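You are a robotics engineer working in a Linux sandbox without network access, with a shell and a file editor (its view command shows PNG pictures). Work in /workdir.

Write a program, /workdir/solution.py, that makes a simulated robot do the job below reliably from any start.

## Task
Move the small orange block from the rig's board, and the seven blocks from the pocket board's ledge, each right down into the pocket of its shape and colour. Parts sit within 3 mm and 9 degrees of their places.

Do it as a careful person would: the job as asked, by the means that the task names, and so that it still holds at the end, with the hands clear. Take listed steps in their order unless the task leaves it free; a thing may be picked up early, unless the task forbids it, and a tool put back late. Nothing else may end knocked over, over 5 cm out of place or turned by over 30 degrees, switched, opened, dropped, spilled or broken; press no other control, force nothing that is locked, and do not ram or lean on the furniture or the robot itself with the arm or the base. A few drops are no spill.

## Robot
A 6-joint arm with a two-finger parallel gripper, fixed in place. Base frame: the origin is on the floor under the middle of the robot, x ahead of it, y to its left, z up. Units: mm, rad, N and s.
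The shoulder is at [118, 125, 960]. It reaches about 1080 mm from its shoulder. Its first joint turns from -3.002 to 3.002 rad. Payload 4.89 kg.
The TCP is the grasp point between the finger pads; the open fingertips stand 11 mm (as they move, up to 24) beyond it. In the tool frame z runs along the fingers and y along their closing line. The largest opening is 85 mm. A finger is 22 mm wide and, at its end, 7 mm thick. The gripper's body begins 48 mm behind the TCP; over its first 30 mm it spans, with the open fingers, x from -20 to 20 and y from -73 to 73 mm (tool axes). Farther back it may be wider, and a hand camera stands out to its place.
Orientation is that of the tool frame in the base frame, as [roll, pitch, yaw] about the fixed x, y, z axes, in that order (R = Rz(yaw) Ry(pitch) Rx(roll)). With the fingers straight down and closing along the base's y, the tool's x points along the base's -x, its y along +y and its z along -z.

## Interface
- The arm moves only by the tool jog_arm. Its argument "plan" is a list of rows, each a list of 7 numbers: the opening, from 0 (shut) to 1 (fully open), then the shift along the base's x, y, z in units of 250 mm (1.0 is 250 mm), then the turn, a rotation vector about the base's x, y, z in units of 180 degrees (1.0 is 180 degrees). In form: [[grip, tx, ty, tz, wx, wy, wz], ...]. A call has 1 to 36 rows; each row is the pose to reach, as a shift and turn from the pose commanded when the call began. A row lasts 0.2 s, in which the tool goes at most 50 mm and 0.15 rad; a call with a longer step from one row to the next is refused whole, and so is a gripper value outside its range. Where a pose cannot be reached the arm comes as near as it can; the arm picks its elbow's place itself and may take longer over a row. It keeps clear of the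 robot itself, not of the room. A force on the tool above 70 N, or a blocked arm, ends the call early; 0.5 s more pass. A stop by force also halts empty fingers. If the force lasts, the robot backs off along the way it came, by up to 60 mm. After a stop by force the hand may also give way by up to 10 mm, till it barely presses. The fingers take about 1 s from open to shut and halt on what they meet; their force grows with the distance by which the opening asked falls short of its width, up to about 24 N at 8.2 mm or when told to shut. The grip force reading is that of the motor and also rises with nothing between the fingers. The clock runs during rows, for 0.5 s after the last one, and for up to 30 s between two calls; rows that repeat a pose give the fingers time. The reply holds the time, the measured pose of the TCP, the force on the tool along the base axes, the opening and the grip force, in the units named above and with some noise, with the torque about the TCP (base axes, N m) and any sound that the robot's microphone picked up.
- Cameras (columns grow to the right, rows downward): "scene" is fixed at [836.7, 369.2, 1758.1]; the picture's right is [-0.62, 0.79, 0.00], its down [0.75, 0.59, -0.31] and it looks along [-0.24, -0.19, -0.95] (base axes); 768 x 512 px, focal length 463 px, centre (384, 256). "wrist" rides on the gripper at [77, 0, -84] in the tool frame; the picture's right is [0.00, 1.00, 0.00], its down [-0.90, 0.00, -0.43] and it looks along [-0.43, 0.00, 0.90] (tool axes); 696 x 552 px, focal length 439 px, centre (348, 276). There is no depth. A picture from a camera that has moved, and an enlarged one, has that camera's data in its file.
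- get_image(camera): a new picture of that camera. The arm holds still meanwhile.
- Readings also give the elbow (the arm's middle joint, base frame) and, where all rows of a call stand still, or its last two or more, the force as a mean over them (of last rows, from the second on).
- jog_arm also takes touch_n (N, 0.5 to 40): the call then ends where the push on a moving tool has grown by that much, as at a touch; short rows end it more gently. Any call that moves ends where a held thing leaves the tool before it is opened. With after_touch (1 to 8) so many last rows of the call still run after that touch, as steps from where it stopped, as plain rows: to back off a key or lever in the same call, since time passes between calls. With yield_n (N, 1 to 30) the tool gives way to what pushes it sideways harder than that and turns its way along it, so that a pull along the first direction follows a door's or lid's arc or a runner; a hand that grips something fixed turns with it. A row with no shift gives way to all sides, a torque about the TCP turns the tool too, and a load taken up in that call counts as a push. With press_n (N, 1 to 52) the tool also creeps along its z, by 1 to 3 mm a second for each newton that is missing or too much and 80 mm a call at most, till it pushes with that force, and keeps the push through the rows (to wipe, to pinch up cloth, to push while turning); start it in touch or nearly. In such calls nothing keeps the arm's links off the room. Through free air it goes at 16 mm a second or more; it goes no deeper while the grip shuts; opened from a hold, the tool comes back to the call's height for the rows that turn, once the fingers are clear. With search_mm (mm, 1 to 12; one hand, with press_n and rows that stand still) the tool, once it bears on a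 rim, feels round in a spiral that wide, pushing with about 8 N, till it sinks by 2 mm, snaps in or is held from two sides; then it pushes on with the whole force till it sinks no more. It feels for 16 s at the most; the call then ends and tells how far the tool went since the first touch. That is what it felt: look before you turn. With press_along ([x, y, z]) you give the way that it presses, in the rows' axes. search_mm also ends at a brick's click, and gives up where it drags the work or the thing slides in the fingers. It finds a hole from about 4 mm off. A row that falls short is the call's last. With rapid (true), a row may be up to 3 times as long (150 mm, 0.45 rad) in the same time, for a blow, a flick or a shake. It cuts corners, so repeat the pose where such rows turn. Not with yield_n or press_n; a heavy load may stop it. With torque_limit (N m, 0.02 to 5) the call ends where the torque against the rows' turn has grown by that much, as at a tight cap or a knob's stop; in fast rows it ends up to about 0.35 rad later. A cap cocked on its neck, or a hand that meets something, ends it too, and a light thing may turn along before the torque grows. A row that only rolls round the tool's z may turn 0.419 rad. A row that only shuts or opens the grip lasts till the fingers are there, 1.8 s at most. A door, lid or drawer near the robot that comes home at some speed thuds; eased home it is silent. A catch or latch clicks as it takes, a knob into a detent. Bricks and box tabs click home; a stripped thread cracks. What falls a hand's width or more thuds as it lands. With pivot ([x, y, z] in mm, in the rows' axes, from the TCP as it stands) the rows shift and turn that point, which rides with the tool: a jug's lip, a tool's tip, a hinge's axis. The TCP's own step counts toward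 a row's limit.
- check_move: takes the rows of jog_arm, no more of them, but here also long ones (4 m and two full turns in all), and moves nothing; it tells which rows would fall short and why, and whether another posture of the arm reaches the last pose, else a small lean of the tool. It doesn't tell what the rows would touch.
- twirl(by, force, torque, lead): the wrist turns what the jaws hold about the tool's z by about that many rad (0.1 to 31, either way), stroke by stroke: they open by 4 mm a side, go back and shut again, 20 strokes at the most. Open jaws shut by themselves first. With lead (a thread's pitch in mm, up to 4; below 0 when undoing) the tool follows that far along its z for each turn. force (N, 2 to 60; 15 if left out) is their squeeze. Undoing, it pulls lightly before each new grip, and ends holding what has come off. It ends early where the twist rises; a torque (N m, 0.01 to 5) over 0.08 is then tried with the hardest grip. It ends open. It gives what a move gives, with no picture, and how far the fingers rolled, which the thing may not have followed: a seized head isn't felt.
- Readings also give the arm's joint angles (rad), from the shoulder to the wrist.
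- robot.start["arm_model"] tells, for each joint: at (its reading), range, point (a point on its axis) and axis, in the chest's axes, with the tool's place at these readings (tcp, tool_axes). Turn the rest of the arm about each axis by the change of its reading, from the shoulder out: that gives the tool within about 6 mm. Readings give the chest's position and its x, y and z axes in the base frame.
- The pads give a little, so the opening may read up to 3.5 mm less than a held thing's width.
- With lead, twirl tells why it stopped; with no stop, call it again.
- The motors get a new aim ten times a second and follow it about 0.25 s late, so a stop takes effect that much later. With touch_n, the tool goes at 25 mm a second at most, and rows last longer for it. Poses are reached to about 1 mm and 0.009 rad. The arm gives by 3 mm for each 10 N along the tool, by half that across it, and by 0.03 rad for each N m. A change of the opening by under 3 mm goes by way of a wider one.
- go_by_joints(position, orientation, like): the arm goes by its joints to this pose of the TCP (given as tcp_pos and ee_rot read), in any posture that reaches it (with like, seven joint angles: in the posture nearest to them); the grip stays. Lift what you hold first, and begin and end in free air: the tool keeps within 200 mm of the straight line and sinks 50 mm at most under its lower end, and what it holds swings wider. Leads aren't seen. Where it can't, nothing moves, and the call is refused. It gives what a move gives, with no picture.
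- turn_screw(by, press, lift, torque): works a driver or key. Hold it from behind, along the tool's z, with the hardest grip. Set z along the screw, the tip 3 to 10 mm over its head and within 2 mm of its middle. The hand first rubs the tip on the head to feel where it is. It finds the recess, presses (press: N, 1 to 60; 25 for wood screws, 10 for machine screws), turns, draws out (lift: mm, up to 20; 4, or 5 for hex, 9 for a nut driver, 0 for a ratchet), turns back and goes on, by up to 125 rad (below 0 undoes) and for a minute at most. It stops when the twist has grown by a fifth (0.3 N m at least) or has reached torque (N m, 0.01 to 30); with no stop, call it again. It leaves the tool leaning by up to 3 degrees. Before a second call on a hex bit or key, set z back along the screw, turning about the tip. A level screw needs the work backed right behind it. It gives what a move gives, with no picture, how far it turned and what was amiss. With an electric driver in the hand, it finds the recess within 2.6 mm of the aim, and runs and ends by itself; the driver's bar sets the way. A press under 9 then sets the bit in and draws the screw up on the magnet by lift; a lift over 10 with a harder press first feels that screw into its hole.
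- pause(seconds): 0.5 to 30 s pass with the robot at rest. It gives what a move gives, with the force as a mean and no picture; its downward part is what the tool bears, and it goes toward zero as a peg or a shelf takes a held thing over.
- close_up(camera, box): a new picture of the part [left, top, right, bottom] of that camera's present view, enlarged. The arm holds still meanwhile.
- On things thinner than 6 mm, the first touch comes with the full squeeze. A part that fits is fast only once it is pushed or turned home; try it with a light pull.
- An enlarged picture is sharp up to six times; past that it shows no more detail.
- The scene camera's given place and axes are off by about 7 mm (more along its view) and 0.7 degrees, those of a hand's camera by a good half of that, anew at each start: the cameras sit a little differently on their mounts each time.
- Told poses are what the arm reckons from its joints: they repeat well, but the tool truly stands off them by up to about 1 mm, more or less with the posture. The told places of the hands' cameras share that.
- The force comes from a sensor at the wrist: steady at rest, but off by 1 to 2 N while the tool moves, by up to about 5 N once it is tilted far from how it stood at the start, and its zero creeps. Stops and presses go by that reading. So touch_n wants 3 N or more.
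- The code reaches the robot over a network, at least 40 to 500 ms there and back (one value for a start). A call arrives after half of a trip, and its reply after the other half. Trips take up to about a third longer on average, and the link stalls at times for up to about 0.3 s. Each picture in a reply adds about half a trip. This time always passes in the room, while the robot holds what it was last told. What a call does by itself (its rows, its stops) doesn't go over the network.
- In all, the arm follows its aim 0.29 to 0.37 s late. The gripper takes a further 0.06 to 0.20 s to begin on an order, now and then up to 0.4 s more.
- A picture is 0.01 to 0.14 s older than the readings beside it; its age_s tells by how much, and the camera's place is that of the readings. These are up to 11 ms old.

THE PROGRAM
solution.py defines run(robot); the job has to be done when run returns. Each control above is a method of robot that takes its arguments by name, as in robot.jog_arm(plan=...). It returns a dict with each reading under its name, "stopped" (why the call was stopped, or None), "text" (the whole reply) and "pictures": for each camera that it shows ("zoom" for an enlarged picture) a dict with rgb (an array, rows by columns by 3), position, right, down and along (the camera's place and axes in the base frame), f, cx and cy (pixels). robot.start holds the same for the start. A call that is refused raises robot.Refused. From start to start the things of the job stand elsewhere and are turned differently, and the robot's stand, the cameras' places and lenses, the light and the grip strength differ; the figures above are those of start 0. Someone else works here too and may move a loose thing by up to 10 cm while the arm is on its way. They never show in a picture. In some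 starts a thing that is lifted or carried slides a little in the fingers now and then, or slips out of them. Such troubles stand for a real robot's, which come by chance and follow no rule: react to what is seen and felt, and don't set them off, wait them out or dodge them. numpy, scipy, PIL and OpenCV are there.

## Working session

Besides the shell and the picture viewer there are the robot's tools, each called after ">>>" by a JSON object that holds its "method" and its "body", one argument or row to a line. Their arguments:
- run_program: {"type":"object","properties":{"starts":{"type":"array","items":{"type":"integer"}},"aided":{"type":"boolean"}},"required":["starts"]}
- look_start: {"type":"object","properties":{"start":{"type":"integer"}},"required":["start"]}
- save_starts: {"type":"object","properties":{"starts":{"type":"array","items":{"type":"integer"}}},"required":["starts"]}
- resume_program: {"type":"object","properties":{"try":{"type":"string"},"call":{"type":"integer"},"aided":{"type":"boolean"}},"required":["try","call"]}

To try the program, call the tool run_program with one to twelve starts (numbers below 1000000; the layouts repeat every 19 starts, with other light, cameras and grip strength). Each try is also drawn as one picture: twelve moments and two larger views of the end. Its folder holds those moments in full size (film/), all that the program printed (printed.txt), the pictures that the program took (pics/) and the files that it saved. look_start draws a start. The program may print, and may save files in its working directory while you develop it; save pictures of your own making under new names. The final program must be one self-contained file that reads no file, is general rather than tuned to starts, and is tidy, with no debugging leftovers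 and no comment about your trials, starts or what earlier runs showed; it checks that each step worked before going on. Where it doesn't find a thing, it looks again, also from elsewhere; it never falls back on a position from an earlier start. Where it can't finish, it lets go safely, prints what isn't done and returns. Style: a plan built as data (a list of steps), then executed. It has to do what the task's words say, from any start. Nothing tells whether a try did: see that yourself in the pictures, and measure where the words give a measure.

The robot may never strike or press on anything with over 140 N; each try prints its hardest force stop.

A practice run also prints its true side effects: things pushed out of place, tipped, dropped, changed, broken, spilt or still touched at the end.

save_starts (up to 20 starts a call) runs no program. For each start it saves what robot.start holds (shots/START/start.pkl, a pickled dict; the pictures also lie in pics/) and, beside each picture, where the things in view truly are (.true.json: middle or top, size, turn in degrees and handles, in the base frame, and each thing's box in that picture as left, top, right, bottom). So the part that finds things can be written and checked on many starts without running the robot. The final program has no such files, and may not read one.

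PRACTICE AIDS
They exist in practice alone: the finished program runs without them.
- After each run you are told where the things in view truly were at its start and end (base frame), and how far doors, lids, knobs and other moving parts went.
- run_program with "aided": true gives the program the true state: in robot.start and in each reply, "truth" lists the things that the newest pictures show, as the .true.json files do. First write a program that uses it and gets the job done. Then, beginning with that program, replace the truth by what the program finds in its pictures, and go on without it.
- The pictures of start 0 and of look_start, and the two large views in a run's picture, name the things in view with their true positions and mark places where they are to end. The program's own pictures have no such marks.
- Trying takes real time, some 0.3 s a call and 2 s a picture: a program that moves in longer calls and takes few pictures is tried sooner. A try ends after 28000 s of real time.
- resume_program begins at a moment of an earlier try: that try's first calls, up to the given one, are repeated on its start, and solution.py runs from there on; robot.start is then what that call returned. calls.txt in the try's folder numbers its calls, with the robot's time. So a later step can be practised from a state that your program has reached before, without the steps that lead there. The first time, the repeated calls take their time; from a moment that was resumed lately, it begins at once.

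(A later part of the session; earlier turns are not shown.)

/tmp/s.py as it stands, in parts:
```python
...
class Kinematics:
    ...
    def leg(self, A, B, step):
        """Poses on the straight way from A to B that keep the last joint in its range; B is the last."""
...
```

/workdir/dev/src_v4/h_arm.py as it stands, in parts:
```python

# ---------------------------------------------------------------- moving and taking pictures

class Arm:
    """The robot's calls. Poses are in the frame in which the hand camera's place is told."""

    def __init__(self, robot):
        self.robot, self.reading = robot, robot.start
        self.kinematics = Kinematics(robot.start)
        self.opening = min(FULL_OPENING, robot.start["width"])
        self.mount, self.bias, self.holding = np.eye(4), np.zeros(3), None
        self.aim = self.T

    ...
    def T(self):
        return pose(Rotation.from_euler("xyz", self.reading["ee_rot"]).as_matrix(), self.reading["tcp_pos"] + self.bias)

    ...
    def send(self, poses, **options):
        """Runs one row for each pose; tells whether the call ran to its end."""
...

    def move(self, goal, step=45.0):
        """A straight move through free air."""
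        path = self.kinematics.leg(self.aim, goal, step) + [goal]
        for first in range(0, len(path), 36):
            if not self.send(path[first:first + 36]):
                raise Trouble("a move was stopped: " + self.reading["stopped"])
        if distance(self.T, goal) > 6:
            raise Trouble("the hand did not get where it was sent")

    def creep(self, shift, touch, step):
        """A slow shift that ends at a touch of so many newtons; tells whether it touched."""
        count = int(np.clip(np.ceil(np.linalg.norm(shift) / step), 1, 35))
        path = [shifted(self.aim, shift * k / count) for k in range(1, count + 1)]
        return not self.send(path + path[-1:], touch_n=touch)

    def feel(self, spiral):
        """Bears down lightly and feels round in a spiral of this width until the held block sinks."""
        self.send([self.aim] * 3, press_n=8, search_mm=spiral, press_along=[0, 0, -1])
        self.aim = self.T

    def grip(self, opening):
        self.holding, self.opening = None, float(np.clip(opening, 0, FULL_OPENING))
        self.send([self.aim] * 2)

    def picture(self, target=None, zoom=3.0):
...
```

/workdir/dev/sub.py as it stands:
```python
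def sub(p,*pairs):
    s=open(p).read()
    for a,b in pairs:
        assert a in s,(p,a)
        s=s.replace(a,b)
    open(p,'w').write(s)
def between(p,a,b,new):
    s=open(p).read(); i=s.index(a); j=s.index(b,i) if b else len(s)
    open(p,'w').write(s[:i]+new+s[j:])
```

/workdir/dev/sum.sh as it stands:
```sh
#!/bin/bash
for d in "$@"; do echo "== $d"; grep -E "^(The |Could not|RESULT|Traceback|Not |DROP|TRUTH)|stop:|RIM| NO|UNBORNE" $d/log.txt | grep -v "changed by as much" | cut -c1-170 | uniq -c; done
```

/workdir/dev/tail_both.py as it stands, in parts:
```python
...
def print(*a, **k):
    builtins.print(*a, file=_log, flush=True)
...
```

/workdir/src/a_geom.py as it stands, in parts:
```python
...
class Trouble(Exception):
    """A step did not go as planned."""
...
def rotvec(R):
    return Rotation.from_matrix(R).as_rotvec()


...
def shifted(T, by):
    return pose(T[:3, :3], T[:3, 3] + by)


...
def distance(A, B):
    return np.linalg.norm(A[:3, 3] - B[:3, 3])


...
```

```bash
cd /workdir; tail -n +195 runs/019_start66466/calls.txt | head -110 | paste - - - ; ls runs/019_start66466/pics | tail -40 | paste - - - -; ls runs/019_start66466/film
```

```text
195 268.5 s jog_arm	196 271.1 s jog_arm	197 272.8 s jog_arm
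198 272.8 s close_up	199 275.5 s jog_arm	200 279.4 s jog_arm
201 279.5 s close_up	202 281.2 s jog_arm	203 281.3 s close_up
204 282.8 s jog_arm	205 285.2 s jog_arm	206 303.1 s jog_arm
207 304.9 s jog_arm	208 306.4 s jog_arm	209 306.5 s close_up
210 309.0 s jog_arm	211 311.4 s jog_arm	212 312.5 s jog_arm
213 313.8 s jog_arm	214 314.9 s jog_arm	215 317.2 s jog_arm
216 317.3 s close_up	217 319.9 s jog_arm	218 319.9 s close_up
219 322.8 s jog_arm	220 322.8 s close_up	221 325.4 s jog_arm
222 325.4 s close_up	223 328.1 s jog_arm	224 330.2 s jog_arm
225 330.3 s get_image	226 330.4 s close_up	227 333.0 s jog_arm
228 333.1 s get_image	229 333.2 s close_up	230 336.4 s jog_arm
231 338.1 s jog_arm	232 339.4 s jog_arm	233 342.0 s jog_arm
234 343.7 s jog_arm	235 345.6 s jog_arm	236 346.7 s jog_arm
237 349.0 s jog_arm	238 349.1 s close_up	239 351.7 s jog_arm
240 352.8 s jog_arm	241 355.1 s jog_arm	242 355.2 s get_image
243 355.3 s close_up	244 357.9 s jog_arm	245 358.0 s get_image
246 358.1 s close_up	247 361.1 s jog_arm	248 367.5 s jog_arm
249 367.6 s close_up	250 369.0 s jog_arm	251 371.5 s jog_arm
252 373.2 s jog_arm	253 373.3 s close_up	254 376.1 s jog_arm
255 383.2 s jog_arm	256 383.3 s close_up	257 385.1 s jog_arm
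258 387.1 s jog_arm	259 389.0 s jog_arm	260 390.1 s jog_arm
261 390.2 s close_up	262 392.1 s jog_arm	263 392.2 s close_up
264 393.9 s jog_arm	265 395.0 s jog_arm	266 396.1 s jog_arm
267 397.6 s jog_arm	268 399.1 s jog_arm	269 401.1 s jog_arm
270 403.2 s jog_arm	271 403.2 s get_image	272 403.4 s close_up
273 405.9 s jog_arm	274 406.0 s get_image	275 406.1 s close_up
276 409.1 s jog_arm	277 412.6 s jog_arm	278 412.6 s close_up
279 414.1 s jog_arm	280 416.6 s jog_arm	281 418.3 s jog_arm
282 418.4 s close_up	283 421.1 s jog_arm	284 423.1 s jog_arm
285 423.1 s close_up	286 425.0 s jog_arm	287 425.0 s close_up
288 426.7 s jog_arm	289 427.8 s jog_arm	290 431.3 s jog_arm
291 433.3 s jog_arm	292 434.8 s jog_arm	293 434.9 s close_up
294 437.1 s jog_arm	295 438.8 s jog_arm	296 438.9 s close_up
297 441.5 s jog_arm	298 441.5 s close_up	299 444.4 s jog_arm
300 444.5 s close_up	301 447.1 s jog_arm	302 447.2 s close_up
303 450.5 s jog_arm		
284_wrist.json	284_wrist.png	285_zoom.json	285_zoom.png
288_zoom.json	288_zoom.png	292_zoom.json	292_zoom.png
296_zoom.json	296_zoom.png	301_zoom.json	301_zoom.png
303_zoom.json	303_zoom.png	311_wrist.json	311_wrist.png
312_zoom.json	312_zoom.png	315_wrist.json	315_wrist.png
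316_zoom.json	316_zoom.png	319_zoom.json	319_zoom.png
323_zoom.json	323_zoom.png	326_zoom.json	326_zoom.png
328_zoom.json	328_zoom.png	335_zoom.json	335_zoom.png
338_zoom.json	338_zoom.png	340_zoom.json	340_zoom.png
342_zoom.json	342_zoom.png	344_zoom.json	344_zoom.png
00_0s.png
01_25s.png
02_48s.png
03_71s.png
04_94s.png
05_120s.png
06_154s.png
07_193s.png
08_242s.png
09_303s.png
10_383s.png
11_451s.png
```

View /workdir/runs/019_start66466/film.png

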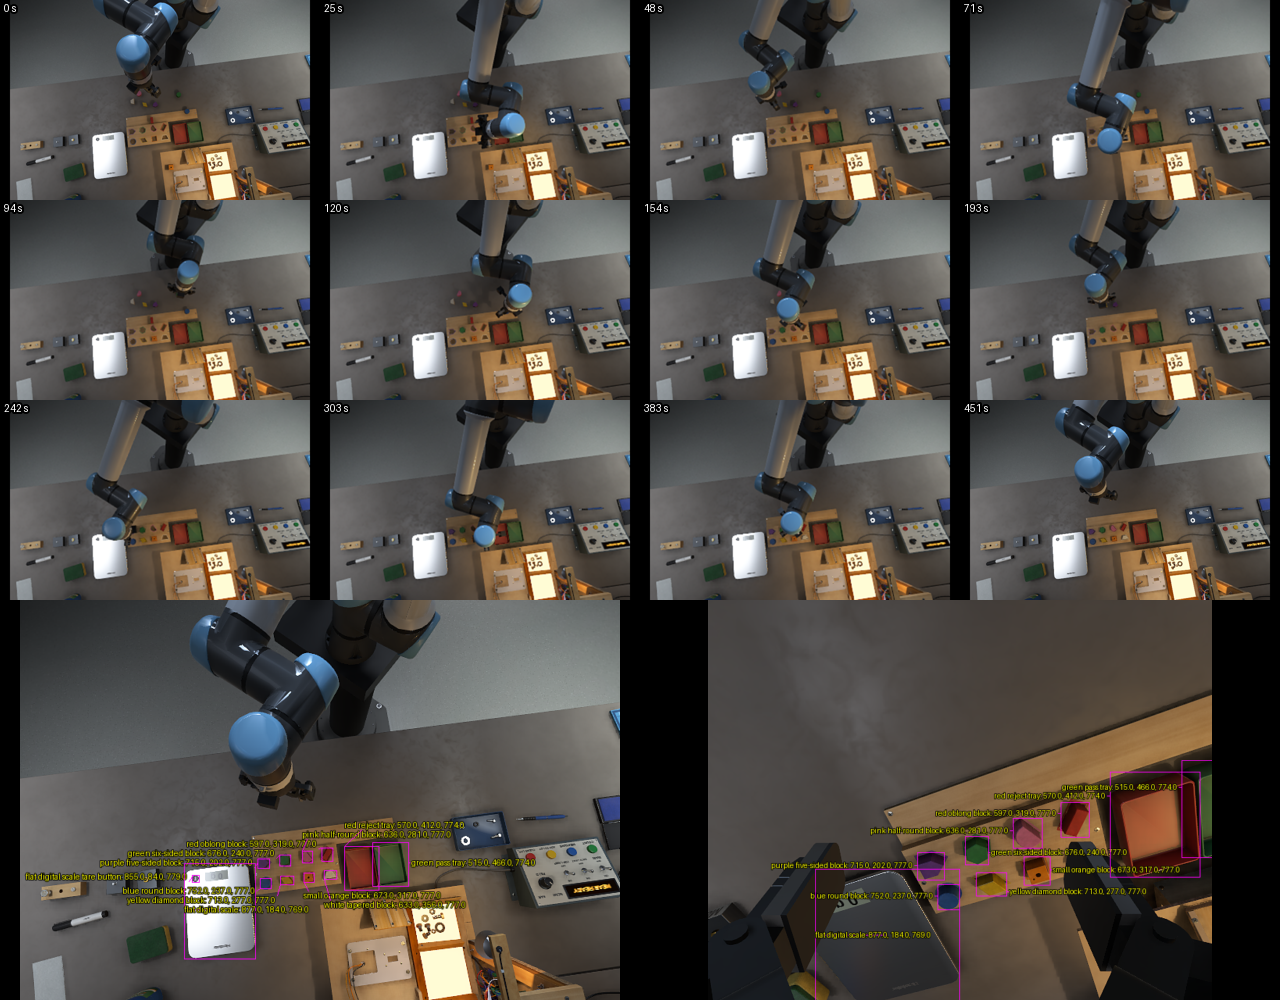

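```bash
cd /workdir && cat > solution.py <<'EOF'
import numpy as np
def run(robot):
    s=robot.start; g=(18-10)/85
    def show(tag,r): print(tag, np.round(np.array(r['tcp_pos'])-s['tcp_pos'],2), r['force'], r['ee_rot'], round(r['time_s']-s['time_s'],1), r['stopped'])
    show('start',s); print(s['tcp_pos'], s['text'][-500:])
    print([(t['name'],t['centre'],t.get('tilt')) for t in robot.get_image(camera='wrist')['truth'] if 'white' in t['name']])
    r=robot.jog_arm(plan=[[g,0,0,0,0,0,0]]*3, press_n=8, search_mm=2.5, press_along=[0,0,-1])
    show('feel',r); print(r['text'])
    print([(t['name'],t['centre'],t.get('tilt')) for t in robot.get_image(camera='wrist')['truth'] if 'white' in t['name']])
    r=robot.jog_arm(plan=[[g,0,0,0,0,0,0]]*2); show('still',r)
    r=robot.jog_arm(plan=[[g,0,0,.04,0,0,0],[g,0,0,.08,0,0,0],[g,0,0,.08,0,0,0]]); show('up20',r)
    print([(t['name'],t['centre'],t.get('tilt')) for t in robot.get_image(camera='wrist')['truth'] if 'white' in t['name']])
EOF
```

```text
(no output)
```

>>> {"method": "resume_program", "body": {
  "try": "019_start66466",
  "call": 205,
  "aided": true
}}

```text
start 66466: the program ran to its end; ended at 306 s after 6 calls; force stops 0; side effects: taper block is still touched; picture: runs/020_start66466/film.png
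truly, at the start (base frame, mm): small orange block middle [726.0, 462.0, 833.0], turned -51.0 degrees; green six-sided block middle [405.0, 279.0, 773.0], turned -154.0 degrees; blue round block middle [454.0, 369.0, 779.0], turned -60.0 degrees; red oblong block middle [605.0, 248.0, 779.0], turned 45.0 degrees; yellow diamond block middle [562.0, 166.0, 773.0], turned -93.0 degrees; purple five-sided block middle [529.0, 210.0, 773.0], turned -110.0 degrees; white tapered block middle [590.0, 102.0, 773.0], turned -135.0 degrees; pink half-round block middle [531.0, 104.0, 773.0], turned 14.0 degrees; red reject tray middle [570.0, 412.0, 774.0], turned -45.0 degrees; green pass tray middle [515.0, 466.0, 774.0], turned -45.0 degrees; flat digital scale tare button middle [855.0, 84.0, 779.0], slid to -0.0 (shut 0.0, open 2.0)
truly, at the end (base frame, mm): small orange block middle [673.0, 317.0, 777.0], turned -44.0 degrees; green six-sided block middle [676.0, 240.0, 777.0], turned -150.0 degrees; blue round block middle [752.0, 237.0, 777.0], turned -88.0 degrees; red oblong block middle [597.0, 319.0, 777.0], turned 9.0 degrees; yellow diamond block middle [713.0, 277.0, 777.0], turned -75.0 degrees; purple five-sided block middle [715.0, 202.0, 777.0], turned 45.0 degrees; white tapered block middle [628.0, 355.0, 793.0], turned 135.0 degrees; red reject tray middle [570.0, 412.0, 774.0], turned -45.0 degrees; green pass tray middle [515.0, 466.0, 774.0], turned -45.0 degrees; short hex bolt middle [602.0, 603.0, 826.0], turned 148.0 degrees; small washer middle [576.0, 603.0, 821.0], turned -45.0 degrees; hex nut middle [553.0, 607.0, 823.0], turned -33.0 degrees; short hex bolt middle [590.0, 619.0, 826.0], turned 149.0 degrees; black loom wire middle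 [799.0, 565.0, 835.0]; orange loom wire middle [805.0, 560.0, 836.0]; short hex bolt middle [605.0, 626.0, 826.0], turned -115.0 degrees
truly, parts that move: flat digital scale tare button slides from 0 (shut) to 2 (open) mm: -0 at the start, -0 to -0 on the way, -0 at the end
start [0. 0. 0.] [0.8, -0.8, -0.8] [-3.14, -0.009, 2.376] 0.0 stopped in row 9: the force on the tool changed by as much as was asked; the commanded pose now lies on the row's line, as far along as the tool got
[634.4, 355.8, 812.1] 09, 2.376]
force: [0.8, -0.8, -0.8]
torque: [0.06, -0.01, -0.02]
width: 18.0
finger_force: 35.4
joint angles: [0.353, 0.648, 0.0, 1.595, 2.238, 1.564, 1.117]
elbow: [298.0, 95.0, 1298.9]
joints allow a turn about the tool's z of: [1.92, -4.189]
chest position: [-0.0, -0.1, 960.0]
chest axes: [[1.0, 0.0, -0.0001], [0.0, 1.0, 0.0], [0.0001, 0.0, 1.0]]
stopped in row 9: the force on the tool changed by as much as was asked; the commanded pose now lies on the row's line, as far along as the tool got
[('white tapered block', [634.0, 357.0, 787.0], 2)]
feel [-0.7 -1.3 -8.9] [10.3, 1.6, 7.6] [3.124, -0.018, 2.362] 18.1 None
time_s: 303.3
tcp_pos: [633.7, 354.5, 803.2]
ee_rot: [3.124, -0.018, 2.362]
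force: [10.3, 1.6, 7.6]
mean force: [1.01, -0.72, 7.07]
torque: [0.0, -0.38, 0.0]
width: 18.0
finger_force: 35.9
joint angles: [0.346, 0.653, 0.0, 1.62, 2.279, 1.548, 1.124]
elbow: [300.9, 94.0, 1297.0]
joints allow a turn about the tool's z of: [1.92, -4.189]
the tool went since the first touch: [-0.8, -1.4, 0.0]
chest position: [-0.0, -0.1, 960.0]
chest axes: [[1.0, 0.0, -0.0001], [0.0, 1.0, 0.0], [0.0001, 0.0, 1.0]]
[('white tapered block', [633.0, 356.0, 778.0], 2)]
still [-0.8 -1.2 -8.9] [10.2, 1.7, 7.5] [3.124, -0.018, 2.36] 19.3 None
up20 [-5.  -2.3  6.3] [0.0, -0.6, -0.6] [-3.141, -0.028, 2.369] 20.6 None
[('white tapered block', [628.0, 355.0, 793.0], 2)]
```

```bash
cd /workdir && cat > solution.py <<'EOF'
import numpy as np
def run(robot):
    s=robot.start; g=(18-10)/85
    def show(tag,r): print(tag, np.round(np.array(r['tcp_pos'])-s['tcp_pos'],2), r['force'], r['ee_rot'], round(r['time_s']-s['time_s'],1), r['stopped'])
    r=robot.jog_arm(plan=[[g,0,0,0,0,0,0]]*3, press_n=8, search_mm=2.5, press_along=[0,0,-1])
    show('feel',r)
    r=robot.jog_arm(plan=[[g,0,0,0,0,0,0]]*8, yield_n=2); show('yield',r); print(r['text'][-330:])
    print([(t['name'],t['centre'],t.get('tilt')) for t in robot.get_image(camera='wrist')['truth'] if 'white' in t['name']])
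    g+=20/85
    r=robot.jog_arm(plan=[[g,0,0,0,0,0,0]]*2); show('open',r)
    r=robot.jog_arm(plan=[[g,0,0,.04,0,0,0],[g,0,0,.08,0,0,0],[g,0,0,.08,0,0,0]]); show('up20',r)
    print([(t['name'],t['centre'],t.get('tilt')) for t in robot.get_image(camera='wrist')['truth'] if 'white' in t['name']])
EOF
```

```text
(no output)
```

>>> {"method": "resume_program", "body": {
  "try": "019_start66466",
  "call": 205,
  "aided": true
}}

```text
start 66466: the program ran to its end; ended at 298 s after 6 calls; force stops 0; side effects: none; picture: runs/021_start66466/film.png
truly, at the start (base frame, mm): small orange block middle [726.0, 462.0, 833.0], turned -51.0 degrees; green six-sided block middle [405.0, 279.0, 773.0], turned -154.0 degrees; blue round block middle [454.0, 369.0, 779.0], turned -60.0 degrees; red oblong block middle [605.0, 248.0, 779.0], turned 45.0 degrees; yellow diamond block middle [562.0, 166.0, 773.0], turned -93.0 degrees; purple five-sided block middle [529.0, 210.0, 773.0], turned -110.0 degrees; white tapered block middle [590.0, 102.0, 773.0], turned -135.0 degrees; pink half-round block middle [531.0, 104.0, 773.0], turned 14.0 degrees; red reject tray middle [570.0, 412.0, 774.0], turned -45.0 degrees; green pass tray middle [515.0, 466.0, 774.0], turned -45.0 degrees; flat digital scale tare button middle [855.0, 84.0, 779.0], slid to -0.0 (shut 0.0, open 2.0)
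truly, at the end (base frame, mm): small orange block middle [673.0, 317.0, 777.0], turned -44.0 degrees; green six-sided block middle [676.0, 240.0, 777.0], turned -150.0 degrees; blue round block middle [752.0, 237.0, 777.0], turned -88.0 degrees; red oblong block middle [597.0, 319.0, 777.0], turned 9.0 degrees; yellow diamond block middle [713.0, 277.0, 777.0], turned -75.0 degrees; purple five-sided block middle [715.0, 202.0, 777.0], turned 45.0 degrees; white tapered block middle [633.0, 356.0, 777.0], turned 135.0 degrees; red reject tray middle [570.0, 412.0, 774.0], turned -45.0 degrees; green pass tray middle [515.0, 466.0, 774.0], turned -45.0 degrees; short hex bolt middle [602.0, 603.0, 826.0], turned 148.0 degrees; small washer middle [576.0, 603.0, 821.0], turned -45.0 degrees; hex nut middle [553.0, 607.0, 823.0], turned -33.0 degrees; short hex bolt middle [590.0, 619.0, 826.0], turned 149.0 degrees; black loom wire middle [799.0, 565.0, 835.0]; orange loom wire middle [805.0, 560.0, 836.0]; short hex bolt middle [605.0, 626.0, 826.0], turned -115.0 degrees
truly, parts that move: flat digital scale tare button slides from 0 (shut) to 2 (open) mm: -0 at the start, -0 to -0 on the way, -0 at the end
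feel [-0.5 -1.5 -8.9] [-0.1, 1.7, 0.3] [3.127, -0.016, 2.353] 7.9 stopped in row 3: it sank and bears again, or is held from two sides; the commanded pose is now the measured one
yield [-0.5 -1.5 -8.9] [0.3, 1.2, -0.2] [3.127, -0.016, 2.353] 10.2 None
rce: [0.29, 0.97, -0.08]
torque: [0.03, 0.0, 0.02]
width: 18.0
finger_force: 35.9
joint angles: [0.346, 0.654, 0.0, 1.616, 2.276, 1.552, 1.134]
elbow: [301.2, 93.8, 1296.9]
joints allow a turn about the tool's z of: [1.92, -4.189]
chest position: [-0.1, -0.1, 960.0]
chest axes: [[1.0, 0.0, 0.0], [0.0, 1.0, 0.0], [0.0, 0.0, 1.0]]
[('white tapered block', [633.0, 356.0, 778.0], 2)]
open [-0.5 -1.5 -8.9] [-0.1, -0.4, -0.8] [3.127, -0.016, 2.353] 11.6 None
up20 [-0.5 -1.4 11.2] [0.0, -0.4, -0.5] [3.127, -0.016, 2.353] 12.9 None
[('white tapered block', [633.0, 356.0, 777.0], 0)]
```

```bash
cd /workdir && sed -i "s/^    r=robot.jog_arm(plan=\[\[g,0,0,0,0,0,0\]\]\*3, press_n/    robot.get_image(camera='wrist')\n&/" solution.py && cat solution.py | head -8
```

```text
import numpy as np
def run(robot):
    s=robot.start; g=(18-10)/85
    def show(tag,r): print(tag, np.round(np.array(r['tcp_pos'])-s['tcp_pos'],2), r['force'], r['ee_rot'], round(r['time_s']-s['time_s'],1), r['stopped'])
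    robot.get_image(camera='wrist')
    r=robot.jog_arm(plan=[[g,0,0,0,0,0,0]]*3, press_n=8, search_mm=2.5, press_along=[0,0,-1])
    show('feel',r)
    r=robot.jog_arm(plan=[[g,0,0,0,0,0,0]]*8, yield_n=2); show('yield',r); print(r['text'][-330:])
```

>>> {"method": "resume_program", "body": {
  "try": "019_start66466",
  "call": 205,
  "aided": true
}}

```text
start 66466: the program ran to its end; ended at 299 s after 7 calls; force stops 0; side effects: none; picture: runs/022_start66466/film.png
truly, at the start (base frame, mm): small orange block middle [726.0, 462.0, 833.0], turned -51.0 degrees; green six-sided block middle [405.0, 279.0, 773.0], turned -154.0 degrees; blue round block middle [454.0, 369.0, 779.0], turned -60.0 degrees; red oblong block middle [605.0, 248.0, 779.0], turned 45.0 degrees; yellow diamond block middle [562.0, 166.0, 773.0], turned -93.0 degrees; purple five-sided block middle [529.0, 210.0, 773.0], turned -110.0 degrees; white tapered block middle [590.0, 102.0, 773.0], turned -135.0 degrees; pink half-round block middle [531.0, 104.0, 773.0], turned 14.0 degrees; red reject tray middle [570.0, 412.0, 774.0], turned -45.0 degrees; green pass tray middle [515.0, 466.0, 774.0], turned -45.0 degrees; flat digital scale tare button middle [855.0, 84.0, 779.0], slid to -0.0 (shut 0.0, open 2.0)
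truly, at the end (base frame, mm): small orange block middle [673.0, 317.0, 777.0], turned -44.0 degrees; green six-sided block middle [676.0, 240.0, 777.0], turned -150.0 degrees; blue round block middle [752.0, 237.0, 777.0], turned -88.0 degrees; red oblong block middle [597.0, 319.0, 777.0], turned 9.0 degrees; yellow diamond block middle [713.0, 277.0, 777.0], turned -75.0 degrees; purple five-sided block middle [715.0, 202.0, 777.0], turned 45.0 degrees; white tapered block middle [633.0, 356.0, 777.0], turned 135.0 degrees; red reject tray middle [570.0, 412.0, 774.0], turned -45.0 degrees; green pass tray middle [515.0, 466.0, 774.0], turned -45.0 degrees; short hex bolt middle [602.0, 603.0, 826.0], turned 148.0 degrees; small washer middle [576.0, 603.0, 821.0], turned -45.0 degrees; hex nut middle [553.0, 607.0, 823.0], turned -33.0 degrees; short hex bolt middle [590.0, 619.0, 826.0], turned 149.0 degrees; black loom wire middle [799.0, 565.0, 835.0]; orange loom wire middle [805.0, 560.0, 836.0]; short hex bolt middle [605.0, 626.0, 826.0], turned -115.0 degrees
truly, parts that move: flat digital scale tare button slides from 0 (shut) to 2 (open) mm: -0 at the start, -0 to -0 on the way, -0 at the end
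feel [-0.8 -1.2 -8.8] [1.4, 1.1, 0.3] [3.121, -0.005, 2.349] 8.1 stopped in row 3: it sank and bears again, or is held from two sides; the commanded pose is now the measured one
yield [-0.9 -1.1 -8.8] [1.3, 0.5, 0.0] [3.121, -0.005, 2.349] 10.4 None
force: [1.26, 0.53, 0.05]
torque: [0.1, 0.0, 0.02]
width: 18.0
finger_force: 36.0
joint angles: [0.349, 0.651, 0.0, 1.625, 2.293, 1.559, 1.141]
elbow: [299.9, 95.0, 1298.0]
joints allow a turn about the tool's z of: [1.92, -4.189]
chest position: [-0.1, -0.1, 960.0]
chest axes: [[1.0, 0.0, 0.0], [0.0, 1.0, 0.0], [0.0, 0.0, 1.0]]
[('white tapered block', [633.0, 356.0, 778.0], 2)]
open [-0.9 -1.1 -8.8] [0.2, -0.6, -0.3] [3.121, -0.005, 2.349] 11.9 None
up20 [-1.1 -1.2 11.1] [0.0, -0.2, -0.6] [3.121, -0.005, 2.349] 13.2 None
[('white tapered block', [633.0, 356.0, 777.0], 0)]
```

```bash
cd /workdir && cat > solution.py <<'EOF'
import numpy as np
def run(robot):
    s=robot.start; g=(18-10)/85
    def show(tag,r): print(tag, np.round(np.array(r['tcp_pos'])-s['tcp_pos'],2), r['force'], r['ee_rot'], round(r['time_s']-s['time_s'],1), r['stopped'])
    r=robot.jog_arm(plan=[[g,0,0,0,0,0,0]]*3, press_n=8, search_mm=2.5, press_along=[0,0,-1])
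    show('feel',r)
    if r['stopped']:
        r=robot.jog_arm(plan=[[g,-4/250,-1/250,-4/250,0,0,0]]*3); show('load',r)
    r=robot.jog_arm(plan=[[g,0,0,0,0,0,0]]*8, yield_n=2); show('yield',r); print(r['text'][-130:])
    r=robot.jog_arm(plan=[[g,0,0,0,0,0,0]]*2); show('still',r)
    g+=20/85
    r=robot.jog_arm(plan=[[g,0,0,0,0,0,0]]*2); show('open',r)
    r=robot.jog_arm(plan=[[g,0,0,.04,0,0,0],[g,0,0,.08,0,0,0],[g,0,0,.08,0,0,0]]); show('up20',r)
    print([(t['name'],t['centre'],t.get('tilt')) for t in robot.get_image(camera='wrist')['truth'] if 'white' in t['name']])
EOF
```

```text
(no output)
```

>>> {"method": "resume_program", "body": {
  "try": "019_start66466",
  "call": 205,
  "aided": true
}}

```text
start 66466: the program ran to its end; ended at 301 s after 7 calls; force stops 0; side effects: none; picture: runs/023_start66466/film.png
truly, at the start (base frame, mm): small orange block middle [726.0, 462.0, 833.0], turned -51.0 degrees; green six-sided block middle [405.0, 279.0, 773.0], turned -154.0 degrees; blue round block middle [454.0, 369.0, 779.0], turned -60.0 degrees; red oblong block middle [605.0, 248.0, 779.0], turned 45.0 degrees; yellow diamond block middle [562.0, 166.0, 773.0], turned -93.0 degrees; purple five-sided block middle [529.0, 210.0, 773.0], turned -110.0 degrees; white tapered block middle [590.0, 102.0, 773.0], turned -135.0 degrees; pink half-round block middle [531.0, 104.0, 773.0], turned 14.0 degrees; red reject tray middle [570.0, 412.0, 774.0], turned -45.0 degrees; green pass tray middle [515.0, 466.0, 774.0], turned -45.0 degrees; flat digital scale tare button middle [855.0, 84.0, 779.0], slid to -0.0 (shut 0.0, open 2.0)
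truly, at the end (base frame, mm): small orange block middle [673.0, 317.0, 777.0], turned -44.0 degrees; green six-sided block middle [676.0, 240.0, 777.0], turned -150.0 degrees; blue round block middle [752.0, 237.0, 777.0], turned -88.0 degrees; red oblong block middle [597.0, 319.0, 777.0], turned 9.0 degrees; yellow diamond block middle [713.0, 277.0, 777.0], turned -75.0 degrees; purple five-sided block middle [715.0, 202.0, 777.0], turned 45.0 degrees; white tapered block middle [633.0, 356.0, 777.0], turned 135.0 degrees; red reject tray middle [570.0, 412.0, 774.0], turned -45.0 degrees; green pass tray middle [515.0, 466.0, 774.0], turned -45.0 degrees; short hex bolt middle [602.0, 603.0, 826.0], turned 148.0 degrees; small washer middle [576.0, 603.0, 821.0], turned -45.0 degrees; hex nut middle [553.0, 607.0, 823.0], turned -33.0 degrees; short hex bolt middle [590.0, 619.0, 826.0], turned 149.0 degrees; black loom wire middle [799.0, 565.0, 835.0]; orange loom wire middle [805.0, 560.0, 836.0]; short hex bolt middle [605.0, 626.0, 826.0], turned -115.0 degrees
truly, parts that move: flat digital scale tare button slides from 0 (shut) to 2 (open) mm: -0 at the start, -0 to -0 on the way, -0 at the end
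feel [-0.5 -1.5 -8.9] [-0.1, 1.7, 0.3] [3.127, -0.016, 2.353] 7.9 stopped in row 3: it sank and bears again, or is held from two sides; the commanded pose is now the measured one
load [-0.9 -1.8 -8.9] [7.8, 5.2, 5.8] [3.116, -0.01, 2.353] 9.2 None
yield [-1.1 -1.6 -8.9] [7.5, 5.6, 5.7] [3.116, -0.01, 2.353] 11.5 None
l's z of: [1.92, -4.189]
chest position: [-0.1, 0.0, 960.0]
chest axes: [[1.0, 0.0, 0.0], [0.0, 1.0, -0.0001], [0.0, 0.0001, 1.0]]
still [-1.1 -1.6 -8.9] [7.4, 5.8, 5.5] [3.116, -0.01, 2.353] 12.6 None
open [-1.1 -1.7 -8.9] [0.3, -0.4, 0.2] [3.116, -0.01, 2.353] 14.4 None
up20 [-4.7 -2.9  7.3] [0.0, -0.6, -0.5] [3.132, -0.013, 2.353] 15.7 None
[('white tapered block', [633.0, 356.0, 777.0], 0)]
```

```bash
cd /workdir && python - <<'EOF'
exec(open('dev/sub.py').read())
between('src/h_arm.py',"    def move(self, goal","    def creep(",'''    def move(self, goal, step=45.0):
        """A straight move through free air. A hand that ends off its goal is sent on from where it stands."""
        for _ in range(2):
            path = self.kinematics.leg(self.aim, goal, step) + [goal]
            for first in range(0, len(path), 36):
                if not self.send(path[first:first + 36]):
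                    raise Trouble("a move was stopped: " + self.reading["stopped"])
            if distance(self.T, goal) < 3 and np.linalg.norm(rotvec(self.T[:3, :3] @ goal[:3, :3].T)) < 0.022:
                return
            print("      stop: RESYNC", (self.T - goal)[:3, 3], rotvec(self.T[:3, :3] @ goal[:3, :3].T) * 1000)  # dev
            self.aim = self.T
        if distance(self.T, goal) > 6:
            raise Trouble("the hand did not get where it was sent")

''')
between('src/h_arm.py',"    def feel(","    def grip(",'''    def feel(self, spiral):
        """Bears down lightly and feels round in a spiral of this width until the held block sinks; then eases off."""
        unloaded = np.array(self.reading["force"])
        if self.send([self.aim] * 3, press_n=8, search_mm=spiral, press_along=[0, 0, -1]):
            print("      stop: TIMEOUT", self.reading["force"])  # dev
            self.send([shifted(self.aim, GIVE * (self.reading["force"] - unloaded))] * 2)
        self.aim = self.T

''')
sub('src/h_arm.py',('''class Arm:
''','''GIVE = 0.5  # mm by which the hand yields to each newton


class Arm:
'''),("pictures\n\nGIVE","pictures\n\nGIVE"))
EOF
cat dev/tail.py > dev/tail_feel.py; cat >> dev/tail_feel.py <<'EOF'

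_creep = Arm.creep
_errs = []
_move = Arm.move
def move(self, goal, step=45.0):
    _move(self, goal, step)
    print('      ERR', round(distance(self.T, goal), 2), round(np.linalg.norm(rotvec(self.T[:3, :3] @ goal[:3, :3].T)), 4))
Arm.move = move
_count = [0]
def creep(self, shift, touch, step):
    if touch == 10:
        _count[0] += 1
        rng = np.random.default_rng(_count[0] + int(self.robot.start['pictures']['wrist']['rgb'].sum()))
        if _count[0] % 2:
            a = rng.uniform(0, 6.28); d = rng.uniform(1.0, 3.0)
            print('DROP offset', round(d, 1))
            self.send([shifted(self.aim, [d * np.cos(a), d * np.sin(a), 0])] * 2)
        else:
            touched = _creep(self, shift, touch, step)
            print('DROP feel at bottom')
            self.feel(2.5)
            print('      stop: after', self.reading['force'])
            return touched
    return _creep(self, shift, touch, step)
Arm.creep = creep
EOF
dev/build.sh dev/tail_feel.py; sed -n '/moving and taking/,/def picture/p' src/h_arm.py | head -20
```

```text
1684 solution.py
# ---------------------------------------------------------------- moving and taking pictures

GIVE = 0.5  # mm by which the hand yields to each newton


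class Arm:
    """The robot's calls. Poses are in the frame in which the hand camera's place is told."""

    def __init__(self, robot):
        self.robot, self.reading = robot, robot.start
        self.kinematics = Kinematics(robot.start)
        self.opening = min(FULL_OPENING, robot.start["width"])
        self.mount, self.bias, self.holding = np.eye(4), np.zeros(3), None
        self.aim = self.T

    @property
    def T(self):
        return pose(Rotation.from_euler("xyz", self.reading["ee_rot"]).as_matrix(), self.reading["tcp_pos"] + self.bias)

    @property
```

>>> {"method": "run_program", "body": {
  "starts": [66466,1,6],
  "aided": true
}}

```text
start 66466: the program ran to its end; ended at 387 s after 258 calls; force stops 0; side effects: none; picture: runs/024_start66466/film.png
truly, at the start (base frame, mm): small orange block middle [726.0, 462.0, 833.0], turned -51.0 degrees; green six-sided block middle [405.0, 279.0, 773.0], turned -154.0 degrees; blue round block middle [454.0, 369.0, 779.0], turned -60.0 degrees; red oblong block middle [605.0, 248.0, 779.0], turned 45.0 degrees; yellow diamond block middle [562.0, 166.0, 773.0], turned -93.0 degrees; purple five-sided block middle [529.0, 210.0, 773.0], turned -110.0 degrees; white tapered block middle [590.0, 102.0, 773.0], turned -135.0 degrees; pink half-round block middle [531.0, 104.0, 773.0], turned 14.0 degrees; red reject tray middle [570.0, 412.0, 774.0], turned -45.0 degrees; green pass tray middle [515.0, 466.0, 774.0], turned -45.0 degrees; flat digital scale tare button middle [855.0, 84.0, 779.0], slid to -0.0 (shut 0.0, open 2.0)
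truly, at the end (base frame, mm): small orange block middle [674.0, 316.0, 777.0], turned -45.0 degrees; green six-sided block middle [675.0, 241.0, 777.0], turned -150.0 degrees; blue round block middle [752.0, 238.0, 777.0], turned -87.0 degrees; red oblong block middle [596.0, 319.0, 777.0], turned 10.0 degrees; yellow diamond block middle [713.0, 277.0, 777.0], turned -75.0 degrees; purple five-sided block middle [716.0, 202.0, 777.0], turned 45.0 degrees; white tapered block middle [634.0, 356.0, 777.0], turned 135.0 degrees; pink half-round block middle [636.0, 281.0, 777.0], turned -105.0 degrees; red reject tray middle [570.0, 412.0, 774.0], turned -45.0 degrees; flat digital scale tare button middle [855.0, 84.0, 779.0], slid to -0.0 (shut 0.0, open 2.0); green pass tray middle [515.0, 466.0, 774.0], turned -45.0 degrees; flat digital scale middle [877.0, 184.0, 769.0], turned -45.0 degrees
truly, parts that move: flat digital scale tare button slides from 0 (shut) to 2 (open) mm: -0 at the start, -0 to -0 on the way, -0 at the end
seated 8

start 1: the program ran to its end; ended at 439 s after 256 calls; force stops 0; side effects: none; picture: runs/024_start1/film.png
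truly, at the start (base frame, mm): small orange block middle [674.0, 526.0, 833.0], turned 15.0 degrees; green six-sided block middle [355.0, 420.0, 773.0], turned 115.0 degrees; blue round block middle [391.0, 374.0, 773.0], turned 54.0 degrees; red oblong block middle [426.0, 409.0, 773.0], turned 178.0 degrees; yellow diamond block middle [430.0, 316.0, 773.0], turned 65.0 degrees; purple five-sided block middle [570.0, 339.0, 779.0], turned -70.0 degrees; white tapered block middle [539.0, 231.0, 773.0], turned 135.0 degrees; pink half-round block middle [495.0, 186.0, 773.0], turned -158.0 degrees; red reject tray middle [534.0, 518.0, 774.0], turned -45.0 degrees; green pass tray middle [480.0, 572.0, 774.0], turned -45.0 degrees; undersize washer middle [276.0, 670.0, 765.0], turned -45.0 degrees; large washer middle [304.0, 700.0, 765.0], turned -45.0 degrees; blue goods tray middle [261.0, 714.0, 771.0], turned -45.0 degrees; hex nut middle [508.0, 709.0, 823.0], turned -32.0 degrees
truly, at the end (base frame, mm): small orange block middle [637.0, 423.0, 777.0], turned 45.0 degrees; green six-sided block middle [640.0, 347.0, 777.0], turned 91.0 degrees; blue round block middle [717.0, 344.0, 777.0], turned 38.0 degrees; red oblong block middle [562.0, 426.0, 777.0], turned -170.0 degrees; yellow diamond block middle [677.0, 383.0, 777.0], turned 105.0 degrees; purple five-sided block middle [680.0, 308.0, 777.0], turned 45.0 degrees; white tapered block middle [598.0, 464.0, 777.0], turned 135.0 degrees; pink half-round block middle [601.0, 387.0, 777.0], turned -104.0 degrees; red reject tray middle [534.0, 518.0, 774.0], turned -45.0 degrees; flat digital scale tare button middle [819.0, 191.0, 779.0], slid to -0.0 (shut 0.0, open 2.0); green pass tray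 middle [480.0, 572.0, 774.0], turned -45.0 degrees; flat digital scale middle [841.0, 290.0, 769.0], turned -45.0 degrees
truly, parts that move: flat digital scale tare button slides from 0 (shut) to 2 (open) mm: -0 at the start, -0 to -0 on the way, -0 at the end
seated 8

start 6: the program ran to its end; ended at 446 s after 258 calls; force stops 0; side effects: none; picture: runs/024_start6/film.png
truly, at the start (base frame, mm): small orange block middle [701.0, 513.0, 833.0], turned -20.0 degrees; green six-sided block middle [399.0, 355.0, 773.0], turned 112.0 degrees; blue round block middle [424.0, 288.0, 773.0], turned -118.0 degrees; red oblong block middle [482.0, 412.0, 779.0], turned 117.0 degrees; yellow diamond block middle [592.0, 289.0, 779.0], turned 58.0 degrees; purple five-sided block middle [645.0, 278.0, 779.0], turned 135.0 degrees; white tapered block middle [587.0, 203.0, 773.0], turned -128.0 degrees; pink half-round block middle [503.0, 190.0, 773.0], turned -18.0 degrees; flat digital scale tare button middle [855.0, 155.0, 779.0], slid to -0.0 (shut 0.0, open 2.0); red reject tray middle [570.0, 482.0, 774.0], turned -45.0 degrees; flat digital scale middle [877.0, 255.0, 769.0], turned -45.0 degrees
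truly, at the end (base frame, mm): small orange block middle [672.0, 388.0, 777.0], turned -45.0 degrees; green six-sided block middle [675.0, 311.0, 777.0], turned 90.0 degrees; blue round block middle [752.0, 308.0, 777.0], turned -130.0 degrees; red oblong block middle [596.0, 390.0, 777.0], turned -170.0 degrees; yellow diamond block middle [713.0, 347.0, 777.0], turned 105.0 degrees; purple five-sided block middle [715.0, 273.0, 777.0], turned 45.0 degrees; white tapered block middle [633.0, 428.0, 777.0], turned 135.0 degrees; pink half-round block middle [636.0, 351.0, 777.0], turned -104.0 degrees; red reject tray middle [570.0, 482.0, 774.0], turned -45.0 degrees; flat digital scale tare button middle [855.0, 155.0, 779.0], slid to -0.0 (shut 0.0, open 2.0); green pass tray middle [515.0, 537.0, 774.0], turned -45.0 degrees; flat digital scale middle [877.0, 255.0, 769.0], turned -45.0 degrees
truly, parts that move: flat digital scale tare button slides from 0 (shut) to 2 (open) mm: -0 at the start, -0 to -0 on the way, -0 at the end
seated 8
```

```bash
cd /workdir && dev/sum.sh runs/024* | cut -c1-120; cat runs/024*/log.txt | grep ERR | python -c "
import sys,numpy as np
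a=np.array([l.split()[1:] for l in sys.stdin],float); print(len(a)); print(np.percentile(a,[50,90,99,100],axis=0))"
```

```text
== runs/024_start1
      1 DROP offset 1.6
      1 DROP feel at bottom
      1       stop: stopped in row 3: it sank and bears again, or is held from two sides; the commanded pose is now the 
      1       stop: after [0.5, -0.7, 0.1]
      1 DROP offset 1.1
      1 DROP feel at bottom
      1       stop: stopped in row 3: it sank and bears again, or is held from two sides; the commanded pose is now the 
      1       stop: after [0.1, -1.0, 0.9]
      1 DROP offset 2.5
      1 DROP feel at bottom
      1       stop: stopped in row 3: it sank and bears again, or is held from two sides; the commanded pose is now the 
      1       stop: after [-0.2, -0.4, 0.1]
      1 DROP offset 2.3
      1       down off [-0.06  0.24  0.  ] end [-2.74  1.26 11.74] [0.2, -0.3, 0.4] RIM
      1       stop: stopped in row 3: it sank and bears again, or is held from two sides; the commanded pose is now the 
      1       felt [-0.19  0.83  0.05] [0.2, 0.6, 0.8] time_s: 370.9 tcp_pos: [597.3, 464.5, 803.5] ee_rot: [3.136, 0.00
      1 DROP feel at bottom
      1       stop: stopped in row 3: it sank and bears again, or is held from two sides; the commanded pose is now the 
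      1       stop: after [-0.3, -0.4, 0.7]
      1 TRUTH [('orange', 0), ('green', 0), ('blue', 0), ('yellow', 0), ('purple', 0), ('pink', 0)]
      1 RESULT seated 8 real 548s cpu 34
== runs/024_start6
      1 DROP offset 2.8
      1       down off [-0.59 -0.3   0.  ] end [-0.81  2.2  11.83] [-0.3, 0.3, 0.2] RIM
      1       stop: stopped in row 3: it sank and bears again, or is held from two sides; the commanded pose is now the 
      1       felt [-1.2   0.01 -0.27] [0.5, 0.1, 1.2] time_s: 95.3 tcp_pos: [672.3, 388.2, 802.4] ee_rot: [-3.133, 0.00
      1 DROP feel at bottom
      1       stop: stopped in row 3: it sank and bears again, or is held from two sides; the commanded pose is now the 
      1       stop: after [0.7, 1.1, 0.1]
      1 DROP offset 1.6
      1 DROP feel at bottom
      1       stop: stopped in row 3: it sank and bears again, or is held from two sides; the commanded pose is now the 
      1       stop: after [-0.4, 2.3, 0.7]
      1 DROP offset 2.7
      1       down off [ 0.77 -0.1   0.  ] end [ 2.33 -2.1  12.12] [0.1, 0.6, 0.7] RIM
      1       stop: stopped in row 3: it sank and bears again, or is held from two sides; the commanded pose is now the 
      1       felt [ 0.2  -1.45  0.02] [-0.4, 0.6, 1.2] time_s: 276.7 tcp_pos: [712.5, 346.8, 802.4] ee_rot: [-3.14, -0.
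      1 DROP feel at bottom
      1       stop: stopped in row 3: it sank and bears again, or is held from two sides; the commanded pose is now the 
      1       stop: after [0.0, -0.1, 0.6]
      1 DROP offset 1.9
      1       down off [-0.06  0.    0.  ] end [-0.6   1.1   9.87] [-0.6, 0.2, 0.7] RIM
      1       stop: stopped in row 3: it sank and bears again, or is held from two sides; the commanded pose is now the 
      1       felt [-0.13 -0.47 -1.03] [0.3, 0.0, 0.8] time_s: 375.5 tcp_pos: [633.1, 426.6, 803.3] ee_rot: [3.138, -0.0
      1 DROP feel at bottom
      1       stop: stopped in row 3: it sank and bears again, or is held from two sides; the commanded pose is now the 
      1       stop: after [-0.5, 1.3, -0.5]
      1 TRUTH [('orange', 0), ('green', 0), ('blue', 0), ('red', 0), ('yellow', 0), ('purple', 0), ('white', 0), ('pink'
      1 RESULT seated 8 real 556s cpu 35
== runs/024_start66466
      1    fit white [ 112.3 -121.3    2.5] tilt 23 score -0.11 share 0.18 NO 
      1    fit white [162.2 -29.1  19.8] tilt 62 score 0.63 share 0.29 NO 
      1    fit white [179.2 -28.7  19.8] tilt 65 score 1.01 share 0.36 NO 
      1    fit white [106.7 -92.7 -12.2] tilt 90 score 0.06 share 0.39 NO UNBORNE
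      1 DROP offset 1.5
      1       down off [-0.13 -0.12  0.  ] end [ 1.55  0.3  11.86] [-0.5, -0.2, 0.6] RIM
      1       stop: stopped in row 3: it sank and bears again, or is held from two sides; the commanded pose is now the 
      1       felt [ 0.02 -0.03 -0.05] [-0.5, -0.5, 1.5] time_s: 83.1 tcp_pos: [674.3, 317.2, 804.2] ee_rot: [-3.14, -0.
      1 DROP feel at bottom
      1       stop: stopped in row 3: it sank and bears again, or is held from two sides; the commanded pose is now the 
      1       stop: after [0.9, -1.0, 0.1]
      1 DROP offset 2.1
      1       down off [-0.29 -0.19  0.  ] end [-1.32 -2.58 11.25] [0.4, 0.0, 0.8] RIM
      1       stop: stopped in row 3: it sank and bears again, or is held from two sides; the commanded pose is now the 
      1       felt [ 1.41  0.45 -0.34] [0.9, -0.2, 1.5] time_s: 164.7 tcp_pos: [753.2, 236.9, 803.7] ee_rot: [3.124, 0.0
      1 DROP feel at bottom
      1       stop: stopped in row 3: it sank and bears again, or is held from two sides; the commanded pose is now the 
      1       stop: after [0.6, 0.8, 0.2]
      1 DROP offset 2.1
      1       down off [-0.28  0.13  0.  ] end [ 1.78  0.77 10.9 ] [0.3, -0.3, 0.3] RIM
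      1       stop: stopped in row 3: it sank and bears again, or is held from two sides; the commanded pose is now the 
      1       felt [ 0.43  0.44 -0.2 ] [0.1, -0.1, 1.0] time_s: 240.1 tcp_pos: [713.8, 278.0, 804.3] ee_rot: [3.14, -0.0
      1 DROP feel at bottom
      1       stop: stopped in row 3: it sank and bears again, or is held from two sides; the commanded pose is now the 
      1       stop: after [-1.5, 0.1, 1.1]
      1 DROP offset 2.5
      1       down off [-0.3  -0.26  0.  ] end [ 1.7  -0.14 10.94] [-0.3, -1.0, 0.2] RIM
      1       stop: stopped in row 3: it sank and bears again, or is held from two sides; the commanded pose is now the 
      1       felt [ 0.92 -0.42 -0.06] [-0.2, -0.1, 1.2] time_s: 324.1 tcp_pos: [635.6, 354.8, 804.9] ee_rot: [-3.135, -
      1 DROP feel at bottom
      1       stop: stopped in row 3: it sank and bears again, or is held from two sides; the commanded pose is now the 
      1       stop: after [-0.6, -1.3, 0.5]
      1 TRUTH [('orange', 0), ('green', 0), ('blue', 0), ('red', 0), ('yellow', 0), ('purple', 0), ('white', 0), ('pink'
      1 RESULT seated 8 real 513s cpu 37
278
[[0.68     0.004   ]
 [1.04     0.0064  ]
 [1.2669   0.008953]
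 [1.36     0.0098  ]]
```

```bash
cd /workdir && sed -i 's/distance(self.T, goal) < 3 and np.linalg.norm(rotvec(self.T\[:3, :3\] @ goal\[:3, :3\].T)) < 0.022/distance(self.T, goal) < 2.2 and np.linalg.norm(rotvec(self.T[:3, :3] @ goal[:3, :3].T)) < 0.016/' src/h_arm.py && grep -n "0.016" src/h_arm.py && cp dev/tail_feel.py dev/tail_timeout.py && cat >> dev/tail_timeout.py <<'EOF'

class Wrapped:
    def __init__(self, robot): self.r, self.rng = robot, np.random.default_rng(3)
    def __getattr__(self, n): return getattr(self.r, n)
    def jog_arm(self, plan, **k):
        out = self.r.jog_arm(plan=plan, **k)
        if 'search_mm' in k and out['stopped']:
            a = self.rng.uniform(0, 6.28)
            out = self.r.jog_arm(plan=[[plan[0][0], 5 * np.cos(a) / 250, 5 * np.sin(a) / 250, -4.8 / 250, *(self.rng.normal(size=3) * 0.012 / np.pi)]] * 3)
        return out
_run2 = run
def run(robot): _run2(Wrapped(robot))
EOF
dev/build.sh dev/tail_timeout.py
```

```text
52:            if distance(self.T, goal) < 2.2 and np.linalg.norm(rotvec(self.T[:3, :3] @ goal[:3, :3].T)) < 0.016:
1696 solution.py
```

>>> {"method": "run_program", "body": {
  "starts": [66466,6],
  "aided": true
}}

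```text
start 66466: the program ran to its end; ended at 418 s after 280 calls; force stops 0; side effects: none; picture: runs/025_start66466/film.png
truly, at the start (base frame, mm): small orange block middle [726.0, 462.0, 833.0], turned -51.0 degrees; green six-sided block middle [405.0, 279.0, 773.0], turned -154.0 degrees; blue round block middle [454.0, 369.0, 779.0], turned -60.0 degrees; red oblong block middle [605.0, 248.0, 779.0], turned 45.0 degrees; yellow diamond block middle [562.0, 166.0, 773.0], turned -93.0 degrees; purple five-sided block middle [529.0, 210.0, 773.0], turned -110.0 degrees; white tapered block middle [590.0, 102.0, 773.0], turned -135.0 degrees; pink half-round block middle [531.0, 104.0, 773.0], turned 14.0 degrees; red reject tray middle [570.0, 412.0, 774.0], turned -45.0 degrees; green pass tray middle [515.0, 466.0, 774.0], turned -45.0 degrees; flat digital scale tare button middle [855.0, 84.0, 779.0], slid to -0.0 (shut 0.0, open 2.0)
truly, at the end (base frame, mm): small orange block middle [673.0, 316.0, 777.0], turned -45.0 degrees; green six-sided block middle [676.0, 240.0, 777.0], turned -150.0 degrees; blue round block middle [752.0, 237.0, 777.0], turned -86.0 degrees; red oblong block middle [596.0, 320.0, 777.0], turned 11.0 degrees; yellow diamond block middle [712.0, 277.0, 777.0], turned -75.0 degrees; purple five-sided block middle [715.0, 202.0, 777.0], turned 45.0 degrees; white tapered block middle [633.0, 356.0, 777.0], turned 135.0 degrees; pink half-round block middle [636.0, 280.0, 777.0], turned -105.0 degrees; red reject tray middle [570.0, 412.0, 774.0], turned -45.0 degrees; flat digital scale tare button middle [855.0, 84.0, 779.0], slid to -0.0 (shut 0.0, open 2.0); green pass tray middle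 [515.0, 466.0, 774.0], turned -45.0 degrees; flat digital scale middle [877.0, 184.0, 769.0], turned -45.0 degrees
truly, parts that move: flat digital scale tare button slides from 0 (shut) to 2 (open) mm: -0 at the start, -0 to -0 on the way, -0 at the end
seated 8

start 6: the program ran to its end; ended at 483 s after 275 calls; force stops 0; side effects: none; picture: runs/025_start6/film.png
truly, at the start (base frame, mm): small orange block middle [701.0, 513.0, 833.0], turned -20.0 degrees; green six-sided block middle [399.0, 355.0, 773.0], turned 112.0 degrees; blue round block middle [424.0, 288.0, 773.0], turned -118.0 degrees; red oblong block middle [482.0, 412.0, 779.0], turned 117.0 degrees; yellow diamond block middle [592.0, 289.0, 779.0], turned 58.0 degrees; purple five-sided block middle [645.0, 278.0, 779.0], turned 135.0 degrees; white tapered block middle [587.0, 203.0, 773.0], turned -128.0 degrees; pink half-round block middle [503.0, 190.0, 773.0], turned -18.0 degrees; flat digital scale tare button middle [855.0, 155.0, 779.0], slid to -0.0 (shut 0.0, open 2.0); red reject tray middle [570.0, 482.0, 774.0], turned -45.0 degrees; flat digital scale middle [877.0, 255.0, 769.0], turned -45.0 degrees
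truly, at the end (base frame, mm): small orange block middle [673.0, 388.0, 777.0], turned -45.0 degrees; green six-sided block middle [676.0, 311.0, 777.0], turned 91.0 degrees; blue round block middle [752.0, 309.0, 777.0], turned -128.0 degrees; red oblong block middle [597.0, 391.0, 777.0], turned -169.0 degrees; yellow diamond block middle [712.0, 348.0, 777.0], turned 105.0 degrees; purple five-sided block middle [714.0, 273.0, 777.0], turned 46.0 degrees; white tapered block middle [633.0, 427.0, 777.0], turned 134.0 degrees; pink half-round block middle [636.0, 351.0, 777.0], turned -104.0 degrees; red reject tray middle [570.0, 482.0, 774.0], turned -45.0 degrees; flat digital scale tare button middle [855.0, 155.0, 779.0], slid to -0.0 (shut 0.0, open 2.0); green pass tray middle [515.0, 537.0, 774.0], turned -45.0 degrees; flat digital scale middle [877.0, 255.0, 769.0], turned -45.0 degrees
truly, parts that move: flat digital scale tare button slides from 0 (shut) to 2 (open) mm: -0 at the start, -0 to -0 on the way, -0 at the end
seated 8
```

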